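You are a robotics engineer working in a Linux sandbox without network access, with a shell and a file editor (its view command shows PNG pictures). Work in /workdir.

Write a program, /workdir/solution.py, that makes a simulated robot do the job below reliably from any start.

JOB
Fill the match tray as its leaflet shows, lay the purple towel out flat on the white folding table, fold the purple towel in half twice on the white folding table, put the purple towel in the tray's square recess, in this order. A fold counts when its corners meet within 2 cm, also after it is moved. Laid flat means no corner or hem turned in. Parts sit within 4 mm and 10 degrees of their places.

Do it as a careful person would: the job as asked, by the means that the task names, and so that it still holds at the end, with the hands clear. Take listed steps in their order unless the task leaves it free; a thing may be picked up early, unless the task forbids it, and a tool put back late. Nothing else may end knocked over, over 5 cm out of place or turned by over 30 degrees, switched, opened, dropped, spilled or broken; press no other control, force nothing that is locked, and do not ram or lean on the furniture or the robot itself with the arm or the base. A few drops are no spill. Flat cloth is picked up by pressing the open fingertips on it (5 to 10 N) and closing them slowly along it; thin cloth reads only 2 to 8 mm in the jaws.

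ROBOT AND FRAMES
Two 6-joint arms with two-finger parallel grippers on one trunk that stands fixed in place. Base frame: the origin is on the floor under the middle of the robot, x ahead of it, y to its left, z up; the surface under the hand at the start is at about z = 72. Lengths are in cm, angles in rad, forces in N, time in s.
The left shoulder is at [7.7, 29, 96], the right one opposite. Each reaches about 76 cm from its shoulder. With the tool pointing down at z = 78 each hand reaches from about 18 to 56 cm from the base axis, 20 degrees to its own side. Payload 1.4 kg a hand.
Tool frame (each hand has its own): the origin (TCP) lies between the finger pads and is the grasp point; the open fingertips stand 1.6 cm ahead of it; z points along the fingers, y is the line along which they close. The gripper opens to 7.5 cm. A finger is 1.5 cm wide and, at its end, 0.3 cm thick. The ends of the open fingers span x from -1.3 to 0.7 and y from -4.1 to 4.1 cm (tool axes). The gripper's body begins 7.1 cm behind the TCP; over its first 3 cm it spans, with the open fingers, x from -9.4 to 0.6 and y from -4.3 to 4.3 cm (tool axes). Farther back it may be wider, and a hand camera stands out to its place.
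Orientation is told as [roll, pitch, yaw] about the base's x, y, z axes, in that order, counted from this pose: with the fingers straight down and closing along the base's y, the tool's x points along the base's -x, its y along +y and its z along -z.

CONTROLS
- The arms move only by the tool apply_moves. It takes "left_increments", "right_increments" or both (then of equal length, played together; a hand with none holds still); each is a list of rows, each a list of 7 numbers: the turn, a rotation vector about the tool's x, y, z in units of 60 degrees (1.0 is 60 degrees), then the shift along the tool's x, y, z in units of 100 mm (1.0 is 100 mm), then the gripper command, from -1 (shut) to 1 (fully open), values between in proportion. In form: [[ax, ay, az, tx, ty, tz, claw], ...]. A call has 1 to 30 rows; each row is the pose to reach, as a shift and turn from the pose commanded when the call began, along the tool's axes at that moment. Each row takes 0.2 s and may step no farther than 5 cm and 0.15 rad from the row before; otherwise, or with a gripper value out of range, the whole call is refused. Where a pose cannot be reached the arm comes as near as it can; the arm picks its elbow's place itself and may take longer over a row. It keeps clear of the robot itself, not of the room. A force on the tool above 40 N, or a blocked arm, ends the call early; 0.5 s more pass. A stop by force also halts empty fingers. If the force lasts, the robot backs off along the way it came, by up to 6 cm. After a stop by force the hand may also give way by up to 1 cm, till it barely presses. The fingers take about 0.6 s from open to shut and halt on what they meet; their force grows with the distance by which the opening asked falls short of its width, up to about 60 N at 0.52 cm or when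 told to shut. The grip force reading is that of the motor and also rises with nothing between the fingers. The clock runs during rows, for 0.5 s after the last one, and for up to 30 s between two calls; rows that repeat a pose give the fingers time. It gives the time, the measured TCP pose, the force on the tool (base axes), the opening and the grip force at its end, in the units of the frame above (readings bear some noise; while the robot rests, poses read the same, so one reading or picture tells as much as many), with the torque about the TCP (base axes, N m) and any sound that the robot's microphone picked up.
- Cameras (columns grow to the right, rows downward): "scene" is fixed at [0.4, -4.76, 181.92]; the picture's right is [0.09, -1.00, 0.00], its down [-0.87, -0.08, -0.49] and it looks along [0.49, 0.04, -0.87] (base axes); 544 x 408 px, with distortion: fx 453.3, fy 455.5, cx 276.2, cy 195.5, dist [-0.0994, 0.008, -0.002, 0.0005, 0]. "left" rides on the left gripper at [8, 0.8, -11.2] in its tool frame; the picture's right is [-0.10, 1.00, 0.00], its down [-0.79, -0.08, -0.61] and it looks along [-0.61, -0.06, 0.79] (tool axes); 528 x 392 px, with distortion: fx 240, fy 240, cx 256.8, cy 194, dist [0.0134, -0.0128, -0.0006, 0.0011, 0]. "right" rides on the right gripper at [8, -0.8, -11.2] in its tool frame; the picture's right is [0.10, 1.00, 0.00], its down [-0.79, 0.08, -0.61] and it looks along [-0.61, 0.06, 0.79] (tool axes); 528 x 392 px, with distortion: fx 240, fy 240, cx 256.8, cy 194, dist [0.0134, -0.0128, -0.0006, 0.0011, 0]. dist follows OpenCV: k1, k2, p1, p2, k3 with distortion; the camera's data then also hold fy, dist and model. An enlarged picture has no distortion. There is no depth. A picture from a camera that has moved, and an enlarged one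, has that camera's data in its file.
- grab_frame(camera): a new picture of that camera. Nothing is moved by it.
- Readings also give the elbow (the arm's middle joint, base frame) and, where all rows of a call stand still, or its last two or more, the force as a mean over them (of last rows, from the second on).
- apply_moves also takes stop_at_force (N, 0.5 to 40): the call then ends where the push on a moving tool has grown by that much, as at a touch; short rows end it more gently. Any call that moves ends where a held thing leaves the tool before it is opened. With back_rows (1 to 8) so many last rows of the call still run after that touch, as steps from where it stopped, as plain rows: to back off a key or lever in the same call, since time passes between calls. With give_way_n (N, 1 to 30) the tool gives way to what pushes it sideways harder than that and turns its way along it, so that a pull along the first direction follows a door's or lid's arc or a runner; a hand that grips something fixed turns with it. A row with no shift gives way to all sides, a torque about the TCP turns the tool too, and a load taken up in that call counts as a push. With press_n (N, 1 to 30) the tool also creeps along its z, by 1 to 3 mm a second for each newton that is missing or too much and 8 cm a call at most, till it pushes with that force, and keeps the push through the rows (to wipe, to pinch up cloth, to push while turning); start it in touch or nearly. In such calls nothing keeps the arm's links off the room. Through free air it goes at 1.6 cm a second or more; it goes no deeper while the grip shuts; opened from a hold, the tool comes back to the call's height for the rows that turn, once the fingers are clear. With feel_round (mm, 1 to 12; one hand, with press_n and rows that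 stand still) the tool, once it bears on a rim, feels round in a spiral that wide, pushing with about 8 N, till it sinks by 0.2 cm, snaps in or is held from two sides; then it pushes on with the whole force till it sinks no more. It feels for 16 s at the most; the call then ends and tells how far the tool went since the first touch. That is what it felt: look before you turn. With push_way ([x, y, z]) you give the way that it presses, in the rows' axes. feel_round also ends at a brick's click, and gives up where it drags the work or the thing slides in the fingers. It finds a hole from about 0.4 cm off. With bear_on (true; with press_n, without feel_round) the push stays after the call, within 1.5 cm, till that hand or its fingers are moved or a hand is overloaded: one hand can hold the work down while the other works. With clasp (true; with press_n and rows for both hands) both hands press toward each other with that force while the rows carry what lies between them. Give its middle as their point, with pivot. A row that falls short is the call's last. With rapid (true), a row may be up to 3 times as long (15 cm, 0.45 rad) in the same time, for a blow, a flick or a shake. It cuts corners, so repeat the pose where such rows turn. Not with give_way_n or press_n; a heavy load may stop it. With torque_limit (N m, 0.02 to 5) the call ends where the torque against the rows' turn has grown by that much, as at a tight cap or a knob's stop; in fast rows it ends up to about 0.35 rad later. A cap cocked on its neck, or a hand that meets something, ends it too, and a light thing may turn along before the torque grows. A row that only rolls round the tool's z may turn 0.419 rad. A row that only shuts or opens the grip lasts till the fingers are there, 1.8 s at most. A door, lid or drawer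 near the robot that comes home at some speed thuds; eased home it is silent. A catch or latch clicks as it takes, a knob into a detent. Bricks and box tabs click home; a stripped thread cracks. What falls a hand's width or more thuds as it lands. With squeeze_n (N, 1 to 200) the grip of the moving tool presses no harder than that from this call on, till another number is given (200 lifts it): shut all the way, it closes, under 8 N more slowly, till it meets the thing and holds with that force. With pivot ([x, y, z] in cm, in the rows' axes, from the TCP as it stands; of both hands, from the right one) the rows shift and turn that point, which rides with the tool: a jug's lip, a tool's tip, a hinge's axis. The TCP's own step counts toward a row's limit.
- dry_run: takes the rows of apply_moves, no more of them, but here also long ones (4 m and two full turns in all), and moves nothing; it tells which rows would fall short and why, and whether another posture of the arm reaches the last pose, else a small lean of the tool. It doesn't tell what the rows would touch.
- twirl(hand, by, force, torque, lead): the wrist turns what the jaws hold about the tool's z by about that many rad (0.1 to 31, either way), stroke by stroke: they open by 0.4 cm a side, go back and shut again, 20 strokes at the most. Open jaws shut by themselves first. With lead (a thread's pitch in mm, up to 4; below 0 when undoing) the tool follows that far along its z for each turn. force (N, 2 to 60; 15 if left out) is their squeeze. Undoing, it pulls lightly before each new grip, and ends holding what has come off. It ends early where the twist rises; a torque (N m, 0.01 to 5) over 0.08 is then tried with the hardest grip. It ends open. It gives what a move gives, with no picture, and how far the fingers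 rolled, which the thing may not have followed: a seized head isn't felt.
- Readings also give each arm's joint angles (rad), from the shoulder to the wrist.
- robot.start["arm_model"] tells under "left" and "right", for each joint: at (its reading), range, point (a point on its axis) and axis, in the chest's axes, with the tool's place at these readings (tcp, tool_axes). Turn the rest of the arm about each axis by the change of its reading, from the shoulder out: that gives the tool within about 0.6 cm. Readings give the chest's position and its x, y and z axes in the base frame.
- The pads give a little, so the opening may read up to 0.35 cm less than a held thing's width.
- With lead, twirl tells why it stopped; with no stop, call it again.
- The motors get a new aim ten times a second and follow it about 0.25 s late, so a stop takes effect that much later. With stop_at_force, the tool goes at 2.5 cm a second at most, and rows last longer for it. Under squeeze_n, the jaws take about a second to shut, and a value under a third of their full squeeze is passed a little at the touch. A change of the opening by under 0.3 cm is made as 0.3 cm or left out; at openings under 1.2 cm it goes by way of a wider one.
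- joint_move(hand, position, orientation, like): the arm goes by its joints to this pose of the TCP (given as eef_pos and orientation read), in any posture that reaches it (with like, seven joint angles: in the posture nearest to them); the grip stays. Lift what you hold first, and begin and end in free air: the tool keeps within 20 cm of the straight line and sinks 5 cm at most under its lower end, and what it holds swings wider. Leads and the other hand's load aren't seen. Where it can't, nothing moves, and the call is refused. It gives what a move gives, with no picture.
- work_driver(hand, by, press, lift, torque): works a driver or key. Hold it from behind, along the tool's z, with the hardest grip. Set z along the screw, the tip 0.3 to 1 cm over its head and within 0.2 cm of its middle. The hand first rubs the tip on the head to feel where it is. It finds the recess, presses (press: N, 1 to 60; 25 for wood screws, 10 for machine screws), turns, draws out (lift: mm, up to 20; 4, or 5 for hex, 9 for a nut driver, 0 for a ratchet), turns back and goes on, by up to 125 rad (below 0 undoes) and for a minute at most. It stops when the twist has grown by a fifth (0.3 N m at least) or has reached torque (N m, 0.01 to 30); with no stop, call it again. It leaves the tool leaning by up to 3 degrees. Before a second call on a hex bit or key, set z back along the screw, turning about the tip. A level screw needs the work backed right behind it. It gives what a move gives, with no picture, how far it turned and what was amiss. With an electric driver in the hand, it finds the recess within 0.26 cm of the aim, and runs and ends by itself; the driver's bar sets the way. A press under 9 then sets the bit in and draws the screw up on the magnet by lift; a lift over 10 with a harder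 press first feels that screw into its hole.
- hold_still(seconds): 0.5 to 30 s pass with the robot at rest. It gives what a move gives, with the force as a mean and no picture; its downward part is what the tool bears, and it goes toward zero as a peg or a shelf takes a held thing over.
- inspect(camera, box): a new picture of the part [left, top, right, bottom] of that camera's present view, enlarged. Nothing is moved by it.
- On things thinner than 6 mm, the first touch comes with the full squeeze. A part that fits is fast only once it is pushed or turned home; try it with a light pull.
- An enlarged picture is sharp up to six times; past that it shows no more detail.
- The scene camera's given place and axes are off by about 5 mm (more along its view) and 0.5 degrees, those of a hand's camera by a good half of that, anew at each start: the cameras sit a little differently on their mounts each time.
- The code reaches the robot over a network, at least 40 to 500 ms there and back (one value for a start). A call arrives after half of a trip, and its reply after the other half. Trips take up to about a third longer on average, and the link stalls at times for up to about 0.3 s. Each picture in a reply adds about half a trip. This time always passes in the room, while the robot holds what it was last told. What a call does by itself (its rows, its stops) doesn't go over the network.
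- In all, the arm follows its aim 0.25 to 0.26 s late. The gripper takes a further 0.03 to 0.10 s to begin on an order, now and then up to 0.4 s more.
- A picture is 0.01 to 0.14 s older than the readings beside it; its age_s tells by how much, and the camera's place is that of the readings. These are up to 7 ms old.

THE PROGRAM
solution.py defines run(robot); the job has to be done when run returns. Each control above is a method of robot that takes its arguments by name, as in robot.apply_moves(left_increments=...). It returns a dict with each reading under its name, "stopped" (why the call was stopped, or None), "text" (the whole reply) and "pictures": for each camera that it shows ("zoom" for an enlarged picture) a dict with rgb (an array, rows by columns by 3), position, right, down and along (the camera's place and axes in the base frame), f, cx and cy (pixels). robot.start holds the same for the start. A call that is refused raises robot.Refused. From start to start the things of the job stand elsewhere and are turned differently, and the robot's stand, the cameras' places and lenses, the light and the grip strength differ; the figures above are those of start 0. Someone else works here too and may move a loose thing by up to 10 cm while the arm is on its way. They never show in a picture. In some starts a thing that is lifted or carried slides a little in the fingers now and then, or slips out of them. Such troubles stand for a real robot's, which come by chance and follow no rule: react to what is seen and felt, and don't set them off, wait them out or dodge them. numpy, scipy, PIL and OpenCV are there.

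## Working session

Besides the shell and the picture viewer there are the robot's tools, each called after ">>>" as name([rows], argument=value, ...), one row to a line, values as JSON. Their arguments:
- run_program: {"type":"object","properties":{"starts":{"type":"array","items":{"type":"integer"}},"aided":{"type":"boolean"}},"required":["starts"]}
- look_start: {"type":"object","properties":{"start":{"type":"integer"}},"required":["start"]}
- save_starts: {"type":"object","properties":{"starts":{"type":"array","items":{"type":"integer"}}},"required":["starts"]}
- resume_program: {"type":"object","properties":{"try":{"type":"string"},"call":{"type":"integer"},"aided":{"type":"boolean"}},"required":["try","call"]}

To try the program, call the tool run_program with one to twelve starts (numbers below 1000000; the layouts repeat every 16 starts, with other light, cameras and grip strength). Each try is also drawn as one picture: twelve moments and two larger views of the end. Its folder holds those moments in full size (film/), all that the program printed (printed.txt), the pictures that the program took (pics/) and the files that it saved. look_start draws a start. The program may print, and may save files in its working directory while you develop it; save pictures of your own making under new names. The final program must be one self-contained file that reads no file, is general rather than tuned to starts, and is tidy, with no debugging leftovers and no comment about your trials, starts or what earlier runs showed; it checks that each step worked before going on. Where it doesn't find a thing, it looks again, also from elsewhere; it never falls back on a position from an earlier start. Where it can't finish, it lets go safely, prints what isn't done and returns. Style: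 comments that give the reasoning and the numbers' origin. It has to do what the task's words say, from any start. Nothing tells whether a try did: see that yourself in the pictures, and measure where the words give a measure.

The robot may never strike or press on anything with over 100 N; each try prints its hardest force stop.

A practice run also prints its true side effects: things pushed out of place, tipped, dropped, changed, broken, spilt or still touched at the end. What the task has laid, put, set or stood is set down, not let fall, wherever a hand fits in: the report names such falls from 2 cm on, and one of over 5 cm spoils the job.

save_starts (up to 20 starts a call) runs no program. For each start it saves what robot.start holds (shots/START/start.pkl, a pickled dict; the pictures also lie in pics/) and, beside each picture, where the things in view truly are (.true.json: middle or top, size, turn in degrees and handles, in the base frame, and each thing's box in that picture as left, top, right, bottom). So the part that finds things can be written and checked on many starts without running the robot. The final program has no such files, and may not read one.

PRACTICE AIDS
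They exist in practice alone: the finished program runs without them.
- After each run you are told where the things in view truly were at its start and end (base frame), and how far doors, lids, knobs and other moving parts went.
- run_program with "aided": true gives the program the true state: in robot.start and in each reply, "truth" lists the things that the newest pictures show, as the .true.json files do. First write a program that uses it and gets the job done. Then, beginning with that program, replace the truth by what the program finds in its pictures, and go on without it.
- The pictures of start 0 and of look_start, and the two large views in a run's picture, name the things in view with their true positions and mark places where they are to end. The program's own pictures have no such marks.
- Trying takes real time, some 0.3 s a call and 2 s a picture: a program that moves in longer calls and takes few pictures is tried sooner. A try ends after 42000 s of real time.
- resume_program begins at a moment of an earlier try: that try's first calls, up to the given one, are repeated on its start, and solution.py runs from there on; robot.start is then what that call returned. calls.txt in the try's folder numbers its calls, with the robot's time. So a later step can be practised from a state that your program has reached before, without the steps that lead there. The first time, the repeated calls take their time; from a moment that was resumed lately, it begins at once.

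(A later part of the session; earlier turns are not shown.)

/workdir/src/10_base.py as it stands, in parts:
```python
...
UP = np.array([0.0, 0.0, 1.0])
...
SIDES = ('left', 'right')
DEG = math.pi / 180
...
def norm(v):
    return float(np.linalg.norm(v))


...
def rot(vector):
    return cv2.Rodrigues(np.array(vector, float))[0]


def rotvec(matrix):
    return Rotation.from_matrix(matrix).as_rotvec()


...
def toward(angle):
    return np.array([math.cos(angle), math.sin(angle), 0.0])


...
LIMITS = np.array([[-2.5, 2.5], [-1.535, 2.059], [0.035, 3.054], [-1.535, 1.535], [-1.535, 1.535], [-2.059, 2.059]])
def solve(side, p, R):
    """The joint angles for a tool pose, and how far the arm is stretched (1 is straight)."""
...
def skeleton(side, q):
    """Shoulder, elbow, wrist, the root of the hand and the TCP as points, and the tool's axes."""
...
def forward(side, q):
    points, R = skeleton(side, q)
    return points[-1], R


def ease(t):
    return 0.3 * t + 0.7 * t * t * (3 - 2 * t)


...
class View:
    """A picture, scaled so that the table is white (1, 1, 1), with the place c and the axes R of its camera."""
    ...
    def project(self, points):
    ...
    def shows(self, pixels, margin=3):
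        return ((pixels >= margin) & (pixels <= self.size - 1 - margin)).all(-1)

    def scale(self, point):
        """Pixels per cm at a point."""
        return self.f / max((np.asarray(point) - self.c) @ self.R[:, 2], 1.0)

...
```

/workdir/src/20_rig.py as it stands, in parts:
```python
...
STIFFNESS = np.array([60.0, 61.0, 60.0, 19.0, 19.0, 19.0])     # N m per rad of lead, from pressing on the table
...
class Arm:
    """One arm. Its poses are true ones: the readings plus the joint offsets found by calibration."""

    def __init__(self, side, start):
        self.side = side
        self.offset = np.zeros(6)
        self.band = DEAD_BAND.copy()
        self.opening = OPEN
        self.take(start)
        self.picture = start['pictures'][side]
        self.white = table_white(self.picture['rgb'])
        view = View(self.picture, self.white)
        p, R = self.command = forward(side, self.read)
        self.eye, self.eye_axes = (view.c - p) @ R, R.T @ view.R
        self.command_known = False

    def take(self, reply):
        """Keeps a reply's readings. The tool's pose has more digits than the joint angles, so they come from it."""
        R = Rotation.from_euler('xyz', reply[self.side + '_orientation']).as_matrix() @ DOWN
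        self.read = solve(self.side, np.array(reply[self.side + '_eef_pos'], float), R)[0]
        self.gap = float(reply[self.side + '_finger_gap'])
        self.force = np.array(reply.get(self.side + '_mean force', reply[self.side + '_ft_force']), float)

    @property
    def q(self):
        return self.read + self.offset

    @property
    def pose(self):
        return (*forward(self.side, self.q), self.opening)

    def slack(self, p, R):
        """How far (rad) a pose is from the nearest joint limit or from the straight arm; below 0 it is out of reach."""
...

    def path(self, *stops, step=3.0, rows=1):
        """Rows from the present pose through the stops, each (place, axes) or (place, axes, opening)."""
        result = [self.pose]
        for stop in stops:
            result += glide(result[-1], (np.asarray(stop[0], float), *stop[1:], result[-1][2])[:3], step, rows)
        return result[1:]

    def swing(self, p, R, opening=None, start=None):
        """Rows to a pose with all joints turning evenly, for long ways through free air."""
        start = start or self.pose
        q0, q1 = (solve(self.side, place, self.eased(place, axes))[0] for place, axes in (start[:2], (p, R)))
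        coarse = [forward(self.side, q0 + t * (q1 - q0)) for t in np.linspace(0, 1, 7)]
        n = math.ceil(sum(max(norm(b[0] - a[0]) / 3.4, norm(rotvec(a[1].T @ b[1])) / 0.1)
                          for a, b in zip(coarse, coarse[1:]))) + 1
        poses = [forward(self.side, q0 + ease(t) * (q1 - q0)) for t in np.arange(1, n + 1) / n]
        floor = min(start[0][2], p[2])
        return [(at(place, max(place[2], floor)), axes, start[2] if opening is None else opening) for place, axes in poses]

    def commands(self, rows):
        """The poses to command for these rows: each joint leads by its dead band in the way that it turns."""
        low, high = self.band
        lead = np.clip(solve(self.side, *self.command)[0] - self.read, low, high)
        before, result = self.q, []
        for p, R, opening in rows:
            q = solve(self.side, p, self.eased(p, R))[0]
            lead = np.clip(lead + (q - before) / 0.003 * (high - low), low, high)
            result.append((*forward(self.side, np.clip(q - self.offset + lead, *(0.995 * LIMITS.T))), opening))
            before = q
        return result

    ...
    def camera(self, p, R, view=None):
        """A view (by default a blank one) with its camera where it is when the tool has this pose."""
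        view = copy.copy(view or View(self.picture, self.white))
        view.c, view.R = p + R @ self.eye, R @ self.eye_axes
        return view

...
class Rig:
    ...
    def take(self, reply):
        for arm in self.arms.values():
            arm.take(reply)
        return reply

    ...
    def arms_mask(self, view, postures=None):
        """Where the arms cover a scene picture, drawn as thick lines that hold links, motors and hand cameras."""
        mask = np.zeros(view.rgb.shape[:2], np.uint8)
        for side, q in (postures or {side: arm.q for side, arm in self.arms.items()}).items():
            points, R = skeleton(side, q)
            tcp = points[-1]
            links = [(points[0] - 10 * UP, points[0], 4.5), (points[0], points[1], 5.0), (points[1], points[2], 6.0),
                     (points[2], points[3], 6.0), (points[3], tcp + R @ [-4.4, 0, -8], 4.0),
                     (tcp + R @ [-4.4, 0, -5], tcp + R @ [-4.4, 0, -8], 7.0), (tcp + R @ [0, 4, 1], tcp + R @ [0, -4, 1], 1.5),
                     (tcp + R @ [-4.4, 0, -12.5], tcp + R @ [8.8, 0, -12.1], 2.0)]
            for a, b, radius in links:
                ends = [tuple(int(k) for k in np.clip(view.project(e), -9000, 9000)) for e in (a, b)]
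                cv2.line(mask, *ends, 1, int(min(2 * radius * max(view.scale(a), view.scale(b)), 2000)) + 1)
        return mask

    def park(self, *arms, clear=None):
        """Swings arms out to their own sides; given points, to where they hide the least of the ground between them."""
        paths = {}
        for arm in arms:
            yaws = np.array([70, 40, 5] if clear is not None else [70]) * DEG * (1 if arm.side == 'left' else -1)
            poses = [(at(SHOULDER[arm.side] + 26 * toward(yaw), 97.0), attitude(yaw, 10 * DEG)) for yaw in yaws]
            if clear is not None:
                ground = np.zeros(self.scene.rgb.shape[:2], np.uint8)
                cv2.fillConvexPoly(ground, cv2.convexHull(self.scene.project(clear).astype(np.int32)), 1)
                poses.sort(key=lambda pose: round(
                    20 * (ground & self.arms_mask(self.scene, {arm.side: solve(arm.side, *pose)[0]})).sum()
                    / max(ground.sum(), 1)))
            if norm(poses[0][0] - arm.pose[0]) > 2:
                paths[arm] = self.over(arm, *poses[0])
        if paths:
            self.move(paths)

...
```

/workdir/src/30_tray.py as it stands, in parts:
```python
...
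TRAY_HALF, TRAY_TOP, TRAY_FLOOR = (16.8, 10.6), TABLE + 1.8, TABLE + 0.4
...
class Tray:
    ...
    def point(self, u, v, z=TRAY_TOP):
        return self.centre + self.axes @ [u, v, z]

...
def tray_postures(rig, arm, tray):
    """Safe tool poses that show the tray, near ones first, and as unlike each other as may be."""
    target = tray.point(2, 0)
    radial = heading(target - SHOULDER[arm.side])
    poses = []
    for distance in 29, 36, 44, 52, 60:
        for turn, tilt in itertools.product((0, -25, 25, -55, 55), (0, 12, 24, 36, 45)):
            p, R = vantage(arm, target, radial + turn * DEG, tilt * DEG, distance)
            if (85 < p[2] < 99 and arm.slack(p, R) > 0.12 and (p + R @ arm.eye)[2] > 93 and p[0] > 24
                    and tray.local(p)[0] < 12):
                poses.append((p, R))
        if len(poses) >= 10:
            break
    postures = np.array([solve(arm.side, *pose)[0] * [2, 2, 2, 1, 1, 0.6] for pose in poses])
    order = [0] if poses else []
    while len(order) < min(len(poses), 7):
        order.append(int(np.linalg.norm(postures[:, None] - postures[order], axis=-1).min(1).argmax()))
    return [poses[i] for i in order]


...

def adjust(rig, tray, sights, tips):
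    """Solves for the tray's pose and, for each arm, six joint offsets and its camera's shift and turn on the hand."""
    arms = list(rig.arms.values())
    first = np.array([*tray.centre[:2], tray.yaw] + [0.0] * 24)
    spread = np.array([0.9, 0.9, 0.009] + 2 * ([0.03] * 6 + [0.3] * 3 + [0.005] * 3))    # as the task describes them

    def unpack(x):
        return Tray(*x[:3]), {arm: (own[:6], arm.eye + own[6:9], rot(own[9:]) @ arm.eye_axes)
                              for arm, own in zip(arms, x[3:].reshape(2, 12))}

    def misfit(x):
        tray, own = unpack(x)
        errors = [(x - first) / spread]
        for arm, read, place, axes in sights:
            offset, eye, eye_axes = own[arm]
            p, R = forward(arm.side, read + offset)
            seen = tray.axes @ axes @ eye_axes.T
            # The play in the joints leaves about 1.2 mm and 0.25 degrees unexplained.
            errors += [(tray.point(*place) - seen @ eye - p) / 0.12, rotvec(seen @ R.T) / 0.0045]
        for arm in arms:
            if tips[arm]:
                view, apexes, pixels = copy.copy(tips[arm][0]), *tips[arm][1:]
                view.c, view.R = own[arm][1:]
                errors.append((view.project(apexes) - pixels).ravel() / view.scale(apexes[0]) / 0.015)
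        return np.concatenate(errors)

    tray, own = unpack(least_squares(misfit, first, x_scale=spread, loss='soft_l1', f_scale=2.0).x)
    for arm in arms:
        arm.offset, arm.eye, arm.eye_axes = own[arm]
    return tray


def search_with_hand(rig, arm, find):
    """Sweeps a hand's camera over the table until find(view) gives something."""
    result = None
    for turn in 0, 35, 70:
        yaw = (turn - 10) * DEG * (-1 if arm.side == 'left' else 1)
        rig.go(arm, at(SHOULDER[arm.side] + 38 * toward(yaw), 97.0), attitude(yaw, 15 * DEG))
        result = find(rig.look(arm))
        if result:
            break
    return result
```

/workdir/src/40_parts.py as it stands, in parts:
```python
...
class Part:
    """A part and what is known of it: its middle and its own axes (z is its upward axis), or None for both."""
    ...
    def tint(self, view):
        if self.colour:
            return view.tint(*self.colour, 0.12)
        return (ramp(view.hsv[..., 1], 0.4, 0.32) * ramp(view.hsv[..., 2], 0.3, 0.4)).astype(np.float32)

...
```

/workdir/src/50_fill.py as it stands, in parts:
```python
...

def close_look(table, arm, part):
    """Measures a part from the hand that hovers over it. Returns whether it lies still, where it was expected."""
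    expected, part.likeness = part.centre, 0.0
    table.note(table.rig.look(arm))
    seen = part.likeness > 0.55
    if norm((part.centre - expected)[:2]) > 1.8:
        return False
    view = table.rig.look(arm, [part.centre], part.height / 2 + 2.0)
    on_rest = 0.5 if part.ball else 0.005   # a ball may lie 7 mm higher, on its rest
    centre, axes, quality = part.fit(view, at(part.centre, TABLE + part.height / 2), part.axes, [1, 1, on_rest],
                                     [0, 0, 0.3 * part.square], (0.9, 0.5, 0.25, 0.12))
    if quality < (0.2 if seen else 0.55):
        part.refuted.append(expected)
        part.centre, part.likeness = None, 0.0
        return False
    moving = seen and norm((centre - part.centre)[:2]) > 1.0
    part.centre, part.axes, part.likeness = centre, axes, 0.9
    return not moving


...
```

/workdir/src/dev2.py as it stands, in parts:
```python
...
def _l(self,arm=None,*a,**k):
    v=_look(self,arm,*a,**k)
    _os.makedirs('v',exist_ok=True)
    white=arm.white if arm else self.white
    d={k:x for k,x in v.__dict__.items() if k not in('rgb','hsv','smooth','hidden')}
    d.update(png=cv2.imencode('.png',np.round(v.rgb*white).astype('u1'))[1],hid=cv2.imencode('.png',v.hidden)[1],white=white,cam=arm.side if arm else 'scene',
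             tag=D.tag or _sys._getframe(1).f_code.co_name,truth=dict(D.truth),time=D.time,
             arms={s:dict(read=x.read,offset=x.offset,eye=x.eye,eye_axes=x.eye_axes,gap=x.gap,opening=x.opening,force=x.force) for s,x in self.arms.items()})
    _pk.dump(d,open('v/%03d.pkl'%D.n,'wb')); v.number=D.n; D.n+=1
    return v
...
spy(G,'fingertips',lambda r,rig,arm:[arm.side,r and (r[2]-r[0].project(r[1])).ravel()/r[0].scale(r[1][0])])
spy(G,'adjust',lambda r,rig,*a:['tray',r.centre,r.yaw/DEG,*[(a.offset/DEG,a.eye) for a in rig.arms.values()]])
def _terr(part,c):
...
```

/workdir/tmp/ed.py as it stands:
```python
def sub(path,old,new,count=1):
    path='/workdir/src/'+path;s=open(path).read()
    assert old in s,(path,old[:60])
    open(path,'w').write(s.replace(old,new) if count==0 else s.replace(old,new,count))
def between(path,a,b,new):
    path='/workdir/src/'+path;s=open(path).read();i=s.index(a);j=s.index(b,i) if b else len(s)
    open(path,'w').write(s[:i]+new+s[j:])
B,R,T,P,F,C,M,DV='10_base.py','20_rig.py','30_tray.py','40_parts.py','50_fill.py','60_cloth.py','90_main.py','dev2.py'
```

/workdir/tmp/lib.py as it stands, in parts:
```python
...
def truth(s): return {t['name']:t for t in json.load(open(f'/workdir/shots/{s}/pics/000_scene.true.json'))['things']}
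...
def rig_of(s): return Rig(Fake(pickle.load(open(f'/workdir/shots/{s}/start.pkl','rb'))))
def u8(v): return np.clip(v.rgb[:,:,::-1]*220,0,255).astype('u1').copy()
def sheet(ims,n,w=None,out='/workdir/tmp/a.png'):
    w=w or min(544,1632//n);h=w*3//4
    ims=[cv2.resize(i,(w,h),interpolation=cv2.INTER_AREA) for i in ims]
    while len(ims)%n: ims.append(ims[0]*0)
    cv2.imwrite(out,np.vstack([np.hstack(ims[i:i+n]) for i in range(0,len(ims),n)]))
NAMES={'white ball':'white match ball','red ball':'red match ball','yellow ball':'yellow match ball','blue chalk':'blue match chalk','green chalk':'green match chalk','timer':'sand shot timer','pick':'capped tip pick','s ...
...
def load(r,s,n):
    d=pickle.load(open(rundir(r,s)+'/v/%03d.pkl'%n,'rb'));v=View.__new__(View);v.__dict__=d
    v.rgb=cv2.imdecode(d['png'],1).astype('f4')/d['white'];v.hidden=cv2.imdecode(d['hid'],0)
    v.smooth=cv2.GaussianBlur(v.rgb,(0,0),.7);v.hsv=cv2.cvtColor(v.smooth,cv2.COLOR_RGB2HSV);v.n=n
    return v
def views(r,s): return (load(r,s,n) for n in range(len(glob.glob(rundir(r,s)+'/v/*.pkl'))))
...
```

```bash
cd /workdir; cat > tmp/p1.py <<'E'
exec(open('/workdir/tmp/ed.py').read())
sub(R,'''    """One arm. Its poses are true ones: the readings plus the joint offsets found by calibration."""''','''    """One arm. Its poses are true ones: the readings plus the joint offsets and the shift found by calibration."""''')
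sub(R,'''        self.offset = np.zeros(6)
''','''        self.offset, self.shift = np.zeros(6), np.zeros(3)
''')
sub(R,'''        self.take(start)
''','''        self.take(start)
        self.first_read = self.read
''')
between(R,'''    @property
    def q(self):''','''    def path(self''','''    def pose_at(self, read):
        p, R = forward(self.side, read + self.offset)
        return p + self.shift, R

    def joints(self, p, R):
        """What the joints read at a true pose, and how far the arm is stretched there."""
        q, stretch = solve(self.side, p - self.shift, R)
        return q - self.offset, stretch

    @property
    def pose(self):
        return (*self.pose_at(self.read), self.opening)

    def slack(self, p, R):
        """How far (rad) a pose is from the nearest joint limit or from the straight arm; below 0 it is out of reach."""
        q, stretch = self.joints(p, R)
        return min((q - LIMITS[:, 0]).min(), (LIMITS[:, 1] - q).min(), (0.995 - stretch) * 8)

    def eased(self, p, R):
        """The axes R, with the fingers leaning outward as much more as the wrist's range and the arm's length need."""
        for _ in range(25):
            q, stretch = self.joints(p, R)
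            excess = max((q[3] - LIMITS[3, 1] + 0.03) / 3, (stretch - 0.993) * 2)
            if excess < 3e-4:
                break
            R = rot(min(excess, 0.1) * toward(q[0] - math.pi / 2)) @ R
        return R

    def pushing(self, p, R, force):
        """The pose to ask for so that the tool, stopped at (p, R), pushes with this force. The joints are springs."""
        q = self.joints(p, R)[0]
        levers = np.array([self.pose_at(q + 1e-4 * joint)[0] - self.pose_at(q)[0] for joint in np.eye(6)]) / 1e-2
        return self.pose_at(q + levers @ force / STIFFNESS)

''')
sub(R,"(solve(self.side, place, self.eased(place, axes))[0] for","(self.joints(place, self.eased(place, axes))[0] for")
sub(R,"[forward(self.side, q0 + t * (q1 - q0)) for","[self.pose_at(q0 + t * (q1 - q0)) for")
sub(R,"[forward(self.side, q0 + ease(t) * (q1 - q0)) for","[self.pose_at(q0 + ease(t) * (q1 - q0)) for")
sub(R,"before, result = self.q, []","before, result = self.read, []")
sub(R,"q = solve(self.side, p, self.eased(p, R))[0]\n            lead","q = self.joints(p, self.eased(p, R))[0]\n            lead")
sub(R,"np.clip(q - self.offset + lead,","np.clip(q + lead,")
sub(R,'''        for side, q in (postures or {side: arm.q for side, arm in self.arms.items()}).items():
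            points, R = skeleton(side, q)
''','''        for arm, read in (postures or {arm: arm.read for arm in self.arms.values()}).items():
            points, R = skeleton(arm.side, read + arm.offset)
            points += arm.shift
''')
sub(R,"{arm.side: solve(arm.side, *pose)[0]}","{arm: arm.joints(*pose)[0]}")
sub(T,"np.array([solve(arm.side, *pose)[0] * [2","np.array([arm.joints(*pose)[0] * [2")
between(T,"def adjust(","def search_with_hand",'''def adjust(rig, tray, sights, tips):
    """Solves for the tray's pose and, for each arm, its joint offsets, its camera's place and the TCP's error."""
    arms = list(rig.arms.values())
    first = np.array([*tray.centre[:2], tray.yaw] + [0.0] * 30)
    # How far each may be off, as the task describes them: degrees at the wrist, yet only millimetres at the TCP.
    spread = np.array([0.9, 0.9, 0.009] + 2 * ([0.01] + [0.02] * 2 + [0.035] * 3 + [0.3] * 3 + [0.005] * 3 + [0.25] * 3))

    def unpack(x):
        copies = {arm: copy.copy(arm) for arm in arms}
        for (arm, other), own in zip(copies.items(), x[3:].reshape(2, 15)):
            other.offset, other.eye, other.eye_axes = own[:6], arm.eye + own[6:9], rot(own[9:12]) @ arm.eye_axes
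            other.shift = own[12:] + forward(arm.side, arm.first_read)[0] - forward(arm.side, arm.first_read + own[:6])[0]
        return Tray(*x[:3]), copies

    def misfit(x):
        tray, copies = unpack(x)
        errors = []
        for arm, read, place, axes in sights:
            p, R = copies[arm].pose_at(read)
            eye, eye_axes = p + R @ copies[arm].eye, R @ copies[arm].eye_axes
            sight = (TRAY_TOP * UP - place) @ axes
            # The joints' play leaves 1.2 mm and 0.25 degrees unexplained; a far, slanting view tells less.
            far = max(1.0, (norm(sight) / 30) ** 2)
            errors += [(eye + eye_axes @ sight - tray.point(0, 0)) / (0.12 + 0.002 * norm(sight) * far),
                       rotvec(tray.axes @ axes @ eye_axes.T) / (0.0045 * far)]
        for arm in arms:
            if tips[arm]:
                view, apexes, pixels = tips[arm]
                view = copies[arm].camera(np.zeros(3), np.eye(3), view)
                errors.append((view.project(apexes) - pixels).ravel() / view.scale(apexes[0]) / 0.015)
        errors = np.concatenate(errors)
        return np.r_[(x - first) / spread, errors / (1 + (errors / 3) ** 2) ** 0.25]     # outliers count for less

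    tray, copies = unpack(least_squares(misfit, first, x_scale=spread).x)
    for arm, other in copies.items():
        arm.offset, arm.shift, arm.eye, arm.eye_axes = other.offset, other.shift, other.eye, other.eye_axes
    return tray


''')
sub(DV,"offset=x.offset,","offset=x.offset,shift=x.shift,")
sub(DV,"(a.offset/DEG,a.eye)","(a.offset/DEG,a.shift,a.eye)")
E
python3 tmp/p1.py; grep -n "\.q\b\|solve(\|forward(" src/[2-6]0*.py | cut -c1-170
cat > tmp/c2.py <<'E'
exec(open('/workdir/tmp/lib.py').read())
out=pickle.load(open('/workdir/tmp/cal.pkl','rb'))
rng=np.random.default_rng(0)
for (r,s),(S,tips,eyes,T) in out.items():
    RG=rig_of(s%16)
    for side in SIDES:
        a=RG.arms[side];a.eye,a.eye_axes=eyes[side]
    def mk(t):
        if not t: return None
        v=View.__new__(View);v.__dict__=t[0];return v,t[1],t[2]
    e=rng.normal(size=3)*[.9,.9,.005]
    tr=adjust(RG,Tray(*(T+e)),[(RG.arms[x[0]],*x[1:4]) for x in S],{RG.arms[k]:mk(t) for k,t in tips.items()})
    print(r,s,e*[1,1,57],'->',tr.centre[:2]-T[:2],round((tr.yaw-T[2])/DEG,1),*[(a.offset/DEG).round(1) for a in RG.arms.values()],*[a.pose[0]-forward(a.side,a.read)[0] for a in RG.arms.values()])
E
python3 tmp/c2.py
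```

```text
src/20_rig.py:35:        p, R = self.command = forward(side, self.read)
src/20_rig.py:42:        self.read = solve(self.side, np.array(reply[self.side + '_eef_pos'], float), R)[0]
src/20_rig.py:47:        p, R = forward(self.side, read + self.offset)
src/20_rig.py:52:        q, stretch = solve(self.side, p - self.shift, R)
src/20_rig.py:101:        lead = np.clip(solve(self.side, *self.command)[0] - self.read, low, high)
src/20_rig.py:106:            result.append((*forward(self.side, np.clip(q + lead, *(0.995 * LIMITS.T))), opening))
src/20_rig.py:112:        lead = solve(self.side, *self.command)[0] - self.read
src/20_rig.py:191:            if not touching and abs(solve(arm.side, *arm.command)[0] - arm.read).max() > 0.08:
src/20_rig.py:196:                arm.command, arm.command_known = forward(arm.side, arm.read + arm.band.mean(0)), False
src/20_rig.py:202:            p, R = forward(arm.side, arm.read)
src/30_tray.py:313:            other.shift = own[12:] + forward(arm.side, arm.first_read)[0] - forward(arm.side, arm.first_read + own[:6])[0]
10 4 [ 0.11 -0.12  0.18] -> [0.11 0.06] -0.0 [ 0.1  0.3 -0.4 -1.5  0.1  2.3] [ 0.  -0.1  0.5  0.1  0.5  1.4] [-0.04  0.   -0.04] [ 0.04 -0.01  0.09]
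10 5 [ 0.09 -0.48  0.1 ] -> [ 0.16 -0.45] 0.1 [ 0.1  0.5  0.4  1.   2.2 -0.7] [-0.   0.  -0.1 -1.5  1.1  1.6] [ 0.02  0.04 -0.1 ] [-0.03 -0.05  0.19]
10 12 [ 1.17  0.85 -0.2 ] -> [ 0.11 -0.16] 0.0 [ 0.   0.2  0.3  0.6 -0.7  0.5] [-0.2 -0.2  0.2 -0.5  0.5  3.1] [ 0.02  0.07 -0.04] [0.06 0.01 0.11]
10 20 [-1.14 -0.56  0.01] -> [-0.01  0.03] -0.0 [-0.1 -0.  -0.3 -1.4 -0.2  2.5] [-0.1 -0.1  0.7 -0.1  0.5  1.4] [-0.06 -0.01 -0.04] [-0.03 -0.04  0.08]
10 21 [-2.09 -0.2  -0.36] -> [-0.14 -0.51] -0.4 [-0.   0.7  0.3  0.9  2.2 -0.6] [-0.3  0.1  0.3 -1.8  1.1  1.6] [-0.02  0.07 -0.1 ] [-0.13 -0.05  0.16]
10 28 [-0.66 -0.49 -0.09] -> [-0.03 -0.22] -0.1 [ 0.   0.   0.3  0.4 -0.8  0.6] [-0.1 -0.2  0.2 -0.6  0.5  3.2] [ 0.01  0.04 -0.08] [-0.06 -0.06  0.08]
10 0 [ 0.37  0.94 -0.04] -> [-0.11  0.2 ] -0.2 [-0.   0.3  0.1 -0.9  0.6 -1.8] [-0.   0.4  0.9  1.6 -1.9 -2.4] [-0.11  0.17 -0.01] [ 0.14 -0.11 -0.  ]
10 3 [ 1.23 -0.6   0.1 ] -> [ 0.09 -0.2 ] 0.1 [ 0.2  0.3  0.5 -0.2  0.2  0.1] [-0.   0.2  0.2 -0.4 -0.   0.3] [ 0.02  0.14 -0.05] [ 0.07 -0.17  0.1 ]
10 7 [ 0.81  0.08 -0.21] -> [-0.06 -0.6 ] -0.2 [ 0.6  1.   0.6  2.   1.5 -0.2] [ 0.1  0.   0.  -1.1 -0.3  0.4] [ 0.12  0.4  -0.26] [-0.05 -0.35  0.07]
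10 9 [-0.83 -0.41  0.06] -> [ 0.11 -0.08] -0.4 [ 0.2  0.2 -0.2 -0.8  0.3 -4.2] [ 0.2 -0.2  0.4 -1.2  0.1 -3.1] [-0.05 -0.04 -0.13] [-0.02  0.02  0.11]
10 11 [-0.91 -0.19 -0.05] -> [ 0.06 -0.38] -0.1 [ 0.2  0.7  0.2 -0.1  0.4  3.5] [-0.1 -0.1 -0.1 -1.9 -0.2  1.2] [ 0.05 -0.05 -0.13] [-0.13  0.07  0.13]
10 14 [0.49 0.19 0.1 ] -> [-0.16  0.58] -0.4 [ 0.2  1.2 -1.6 -3.9 -1.6  1.2] [ 0.1 -0.4  0.5  1.9 -2.3  4. ] [-0.19 -0.14 -0.12] [ 0.24  0.11 -0.02]
8 0 [-0.59 -0.12  0.22] -> [-0.17  0.17] -0.1 [-0.   0.3  0.  -1.   0.6 -1.8] [ 0.1  0.4  0.8  1.7 -2.  -2.4] [-0.13  0.14 -0.02] [ 0.09 -0.16  0.  ]
8 3 [ 1.34 -1.13  0.43] -> [ 0.2  -0.25] 0.3 [ 0.3  0.1  0.5 -0.1  0.2  0. ] [ 0.   0.1  0.1 -0.3 -0.1  0.1] [ 0.05  0.11 -0.07] [ 0.04 -0.18  0.13]
8 7 [1.21 0.7  0.08] -> [ 0.01 -0.56] -0.0 [ 0.6  1.   0.7  2.1  1.4 -0.3] [ 0.2  0.   0.  -1.  -0.4  0.4] [ 0.12  0.41 -0.26] [-0.03 -0.32  0.06]
8 9 [-0.28  1.31  0.56] -> [0.3  0.09] 0.0 [ 0.4  0.3 -0.2 -0.9  0.4 -4.5] [ 0.2 -0.3  0.3 -1.   0.2 -3.6] [-0.03 -0.01 -0.13] [-0.02  0.1   0.06]
```

```bash
cd /workdir; ls runs/010_start9; for s in 0 3 9; do echo == $s; grep -E "plan|take_part|aim|seat_in|check_seated|RAISED" runs/010_start$s/dev.txt | grep -v "pfit" | awk 'NR>8 && NR<36' | sed 's/array//g' | cut -c1-200; done
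```

```text
calls.txt
dev.txt
film
film.png
pics
printed.txt
solution.py
v
== 0
[ 114.5  332 p22] plan yellow ball cost 0.374 right take yaw/tilt 45.0 15.0 seat put -61.256 15.0
[ 125.4  367 p24] take_part [-0.29 -0.    0.55] gap 6.08
[ 138.1  417 p26] check_seated True true off [ 0.    0.   -0.05] 4
[ 138.1  417 p26] plan blue chalk cost 0.455 right take yaw/tilt 32.031 8.0 seat put -1.546 8.0
[ 154.2  464 p28] take_part [0.12 0.   1.98] gap 2.33
[ 160.0  491 p30] aim ('hold', ([ 0.2 , -0.06,  1.98]), 'lean', ([-7.07,  8.63]), 'off', ([-0.01,  0.01,  2.28])) true off [-0.2   0.1   2.55] F [ 1.   0.9 -1.4]
[ 165.8  512 p30] seat_in_pocket True [ 52.47 -22.38  75.38] F [-2.1 -1.1  0.5]
[ 168.4  521 p31] check_seated True true off [-0.1  -0.1  -0.05] 0
[ 168.4  521 p31] plan green chalk cost 0.657 right take yaw/tilt 22.422 15.0 seat put 88.58 15.0
[ 183.1  560 p33] take_part [ 0.19 -0.    1.86] gap 2.34
[ 189.7  589 p35] aim ('hold', ([ 0.19, -0.  ,  1.86]), 'lean', ([-7.4 ,  6.97]), 'off', ([-0.27,  0.06,  2.38])) true off [-0.3  -0.2   2.75] F [ 1.5  0.5 -0.3]
[ 195.6  616 p35] seat_in_pocket True [ 52.39 -27.01  75.38] F [-2.4  0.2  1.9]
[ 198.3  630 p36] check_seated True true off [ 0.1  -0.1  -0.05] 0
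[ 198.3  631 p36] plan timer cost 1.45 right take yaw/tilt 45.0 28.0 seat put -91.359 28.0
[ 211.3  672 p38] take_part [0.44 0.   2.1 ] gap 2.29
[ 220.8  715 p40] aim ('hold', ([0.1 , 0.08, 2.03]), 'lean', ([ 5.9 , 11.21]), 'off', ([-0.15, -0.37,  2.85])) true off [-0.2  0.5  3.1] F [ 1.1  1.2 -0.9]
[ 226.8  740 p40] seat_in_pocket False [ 52.31 -30.59  77.44] F [-3.5  1.1  5.5]
[ 230.4  757 p42] aim ('hold', ([0.1 , 0.07, 2.05]), 'lean', ([ 6.17, 11.38]), 'off', ([-0.05, -0.4 ,  2.94])) true off [-0.1  0.5  3.2] F [ 2.9 -0.3 -0.7]
[ 236.3  781 p42] seat_in_pocket False [ 52.35 -30.54  77.46] F [-3.2 -0.5  5.2]
[ 239.9  801 p44] aim ('hold', ([0.12, 0.06, 1.99]), 'lean', ([ 6.68, 10.82]), 'off', ([-0.3 , -0.3 ,  2.94])) true off [-0.3  0.5  3.2] F [ 0.5  0.5 -0.6]
[ 246.1  827 p44] seat_in_pocket False [ 52.25 -30.58  77.47] F [-3.2  0.8  4.5]
[ 258.9  878 p44] plan timer cost 1.451 right take yaw/tilt 45.109 28.0 seat put -91.193 28.0
[ 269.5  912 p46] take_part [0.59 0.   2.09] gap 2.28
[ 279.3  951 p48] aim ('hold', ([0.23, 0.08, 2.  ]), 'lean', ([ 6.43, 11.93]), 'off', ([ 0.04, -0.2 ,  3.5 ])) true off [0.  0.7 3.8] F [3.2 1.2 0. ]
[ 285.5  971 p48] seat_in_pocket False [ 52.28 -30.96  77.44] F [-3.2  0.6  3.9]
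[ 289.3  986 p50] aim ('hold', ([0.25, 0.07, 1.97]), 'lean', ([ 6.49, 11.46]), 'off', ([-0.13, -0.27,  3.09])) true off [-0.2  0.6  3.4] F [ 2.2 -0.2  0. ]
[ 295.5 1006 p50] seat_in_pocket False [ 52.29 -30.75  77.49] F [-3.6  0.3  3.8]
== 3
[ 113.4  348 p25] check_seated True true off [ 0.    0.   -0.05] 7
[ 113.4  350 p25] plan blue chalk cost 8.056 left take yaw/tilt 18.797 -38.0 [34.   -4.   73.35] put 42.879 -38.0
[ 132.0  406 p27] take_part [-0.42 -0.    1.81] gap 3.26
[ 139.4  436 p27] plan blue chalk cost 0.723 right take yaw/tilt 87.914 8.0 seat put 0.052 8.0
[ 159.2  495 p29] take_part [ 0.08 -0.    1.8 ] gap 2.32
[ 166.1  522 p31] aim ('hold', ([ 0.14, -0.04,  1.8 ]), 'lean', ([-7.26,  7.5 ]), 'off', ([-0.05,  0.06,  2.34])) true off [-0.2   0.1   2.55] F [ 1.4  0.6 -0.7]
[ 171.1  542 p31] seat_in_pocket True [ 48.44 -11.41  75.69] F [-2.  -1.1  0.9]
[ 173.2  549 p32] check_seated True true off [ 0.1  -0.   -0.05] 0
[ 173.2  549 p32] plan green chalk cost 2.324 right take yaw/tilt 41.88 22.0 seat put 89.784 22.0
[ 183.3  577 p34] take_part [ 0.19 -0.    1.67] gap 2.34
[ 188.0  594 p36] aim ('hold', ([0.09, 0.  , 1.67]), 'lean', ([-9.26,  7.76]), 'off', ([0.06, 0.33, 2.65])) true off [ 0.   -0.    2.85] F [ 0.7  0.1 -0.1]
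[ 192.9  614 p36] seat_in_pocket False [ 48.67 -16.26  76.39] F [-1.4 -0.8  6.9]
[ 195.8  630 p38] aim ('hold', ([0.15, 0.01, 1.55]), 'lean', ([-10.  ,   7.81]), 'off', ([ 0.17, -0.05,  2.91])) true off [ 0.2  -0.3   3.05] F [-0.3 -0.1  0.5]
[ 201.0  656 p38] seat_in_pocket False [ 48.75 -16.29  76.4 ] F [-3.7 -1.5  7.4]
[ 203.9  674 p40] aim ('hold', ([0.15, 0.  , 1.56]), 'lean', ([-9.93,  7.79]), 'off', ([0.15, 0.09, 2.73])) true off [ 0.1  -0.2   2.85] F [0.8 0.1 0.2]
[ 209.0  699 p40] seat_in_pocket False [ 48.91 -16.26  76.38] F [-2.4 -0.7  6.3]
[ 216.8  731 p40] plan green chalk cost 2.686 right take yaw/tilt 41.891 28.0 seat put 0.054 28.0
[ 224.6  756 p42] take_part [0.49 0.   1.84] gap 2.32
[ 228.9  777 p44] aim ('hold', ([0.49, 0.  , 1.84]), 'lean', ([-7.88,  7.62]), 'off', ([-0.08,  0.14,  2.56])) true off [-0.6  -0.1   2.55] F [ 0.8 -0.4  0.6]
[ 234.1  801 p44] seat_in_pocket True [ 48.67 -15.92  75.72] F [-2.  -0.7  1. ]
[ 236.0  810 p45] check_seated True true off [ 0.   -0.   -0.05] 0
[ 236.0  812 p45] plan timer cost 1.908 left take yaw/tilt -45.0 15.0 [34.  -4.  74.5] put -47.121 15.0
[ 254.9  880 p47] take_part [ 0.46 -0.    2.19] gap 2.24
[ 262.8  910 p47] plan timer cost 0.393 right take yaw/tilt 42.965 15.0 seat put -45.284 15.0
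[ 281.3  962 p49] take_part [0.24 0.   2.03] gap 2.24
[ 287.7  986 p51] aim ('hold', ([0.19, 0.02, 1.86]), 'lean', ([-2.52, 11.02]), 'off', ([-0.12, -0.01,  2.98])) true off [ 0.  -0.1  2.9] F [ 2.2 -0.2 -0.8]
[ 292.7 1003 p51] seat_in_pocket False [ 48.87 -20.09  78.03] F [-4.4 -1.4  7.3]
== 9
[ 108.2  300 p22] plan yellow ball cost 0.364 right take yaw/tilt 45.0 15.0 seat put -60.473 15.0
[ 118.1  335 p24] take_part [-0.27 -0.    0.5 ] gap 6.08
[ 129.9  385 p26] check_seated True true off [ 0.    0.   -0.05] 1
[ 129.9  385 p26] plan blue chalk cost 0.685 right take yaw/tilt 92.393 8.0 seat put -0.749 8.0
[ 146.0  437 p28] take_part [ 0.13 -0.    1.83] gap 2.31
[ 154.1  475 p30] aim ('hold', ([ 0.15, -0.06,  2.18]), 'lean', ([-7.3 ,  8.48]), 'off', ([0.11, 0.05, 2.02])) true off [-0.2   0.1   2.35] F [ 2.9  0.4 -1.4]
[ 156.0  484 p31] aim ('hold', ([ 0.15, -0.07,  2.18]), 'lean', ([-7.58,  7.75]), 'off', ([0.1 , 0.13, 2.8 ])) true off [-0.2   0.2   3.15] F [-1.1  0.7  0. ]
[ 161.4  509 p31] seat_in_pocket True [ 53.81 -21.83  75.71] F [-0.6  0.1 -0.6]
[ 163.9  519 p32] check_seated True true off [-0.1  -0.1  -0.05] 0
[ 163.9  519 p32] plan green chalk cost 0.669 right take yaw/tilt -10.47 15.0 seat put 89.237 15.0
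[ 173.4  548 p34] take_part [ 0.2  -0.    1.88] gap 2.31
[ 181.4  580 p36] aim ('hold', ([ 0.2 , -0.  ,  1.88]), 'lean', ([-7.54,  7.66]), 'off', ([0.01, 0.18, 2.64])) true off [0.   0.5  2.85] F [ 1.3  0.2 -1.3]
[ 187.0  598 p36] seat_in_pocket True [ 53.89 -26.77  75.66] F [-2.7 -1.1  2.2]
[ 189.6  608 p37] check_seated True true off [ 0.1  -0.   -0.05] 0
[ 189.6  608 p37] plan timer cost 1.709 right take yaw/tilt 45.0 28.0 seat put -90.581 28.0
[ 202.1  647 p39] take_part [0.34 0.   1.99] gap 2.24
[ 211.1  682 p41] aim ('hold', ([0.34, 0.  , 1.99]), 'lean', ([ 0.12, 10.76]), 'off', ([-0.36, -0.13,  2.43])) true off [-0.4  0.2  3. ] F [2.  0.7 0.2]
[ 213.0  693 p42] aim ('hold', ([0.34, 0.  , 1.99]), 'lean', ([ 0.24, 10.93]), 'off', ([-0.01, -0.05,  2.87])) true off [-0.1  0.3  3.4] F [-1.7 -0.9 -0.7]
[ 218.6  720 p42] seat_in_pocket False [ 53.78 -30.28  77.6 ] F [-3.8  0.1  3.8]
[ 221.7  737 p44] aim ('hold', ([0.34, 0.  , 1.99]), 'lean', ([ 0.23, 10.84]), 'off', ([-0.39, -0.37,  2.52])) true off [-0.4 -0.   3.1] F [ 2.2  0.4 -0.3]
[ 223.7  747 p45] aim ('hold', ([0.34, 0.  , 1.99]), 'lean', ([ 0.14, 11.05]), 'off', ([ 0.  , -0.05,  2.78])) true off [-0.1  0.3  3.3] F [-2.  -0.6  0.1]
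[ 229.1  773 p45] seat_in_pocket False [ 53.72 -30.22  77.61] F [-2.  -0.4  3.8]
[ 232.3  791 p47] aim ('hold', ([0.34, 0.  , 1.99]), 'lean', ([ 0.18, 10.64]), 'off', ([-0.37, -0.27,  2.64])) true off [-0.4  0.1  3.2] F [ 1.7  0.1 -1. ]
[ 234.2  800 p48] aim ('hold', ([0.34, 0.  , 1.99]), 'lean', ([ 0.05, 11.12]), 'off', ([0.1 , 0.09, 2.92])) true off [0.  0.4 3.5] F [-0.8 -1.4  0.8]
[ 239.7  823 p48] seat_in_pocket False [ 53.68 -30.21  77.6 ] F [-3.6 -0.2  4. ]
[ 251.9  875 p48] plan timer cost 1.877 right take yaw/tilt 44.863 34.0 seat put 89.231 34.0
[ 262.1  910 p50] take_part [0.48 0.   1.92] gap 2.24
```

```bash
cd /workdir; cat > tmp/s1.py <<'E'
exec(open('/workdir/tmp/lib.py').read())
ims=[];name=sys.argv[1]
for r,s in (10,0),(10,3),(10,9),(10,14),(8,0),(8,3),(8,7),(8,9):
    k=0
    for v in views(r,s):
        t=v.truth.get(NAMES[name])
        if not t or v.tag not in('close_look','check_seated') or v.f<500: continue
        c=np.array(t['centre']);px=v.project(c)
        if not v.shows(px,60) or norm(px-v.size/2)>110: continue
        w=int(3*v.scale(c));x,y=px.astype(int)
        def crop(im): return cv2.resize(cv2.copyMakeBorder(im,w,w,w,w,0)[y:y+2*w,x:x+2*w],(272,204))
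        a=crop(u8(v));cv2.putText(a,f'{r}/{s}/{v.n}',(4,16),0,.6,(0,0,255),2)
        ims+=[a,crop((Part(name).tint(v)*255).astype('u1')[...,None].repeat(3,2))];k+=1
        if k==3: break
sheet(ims[:30],6)
E
python3 tmp/s1.py shaper
```

```text
(no output)
```

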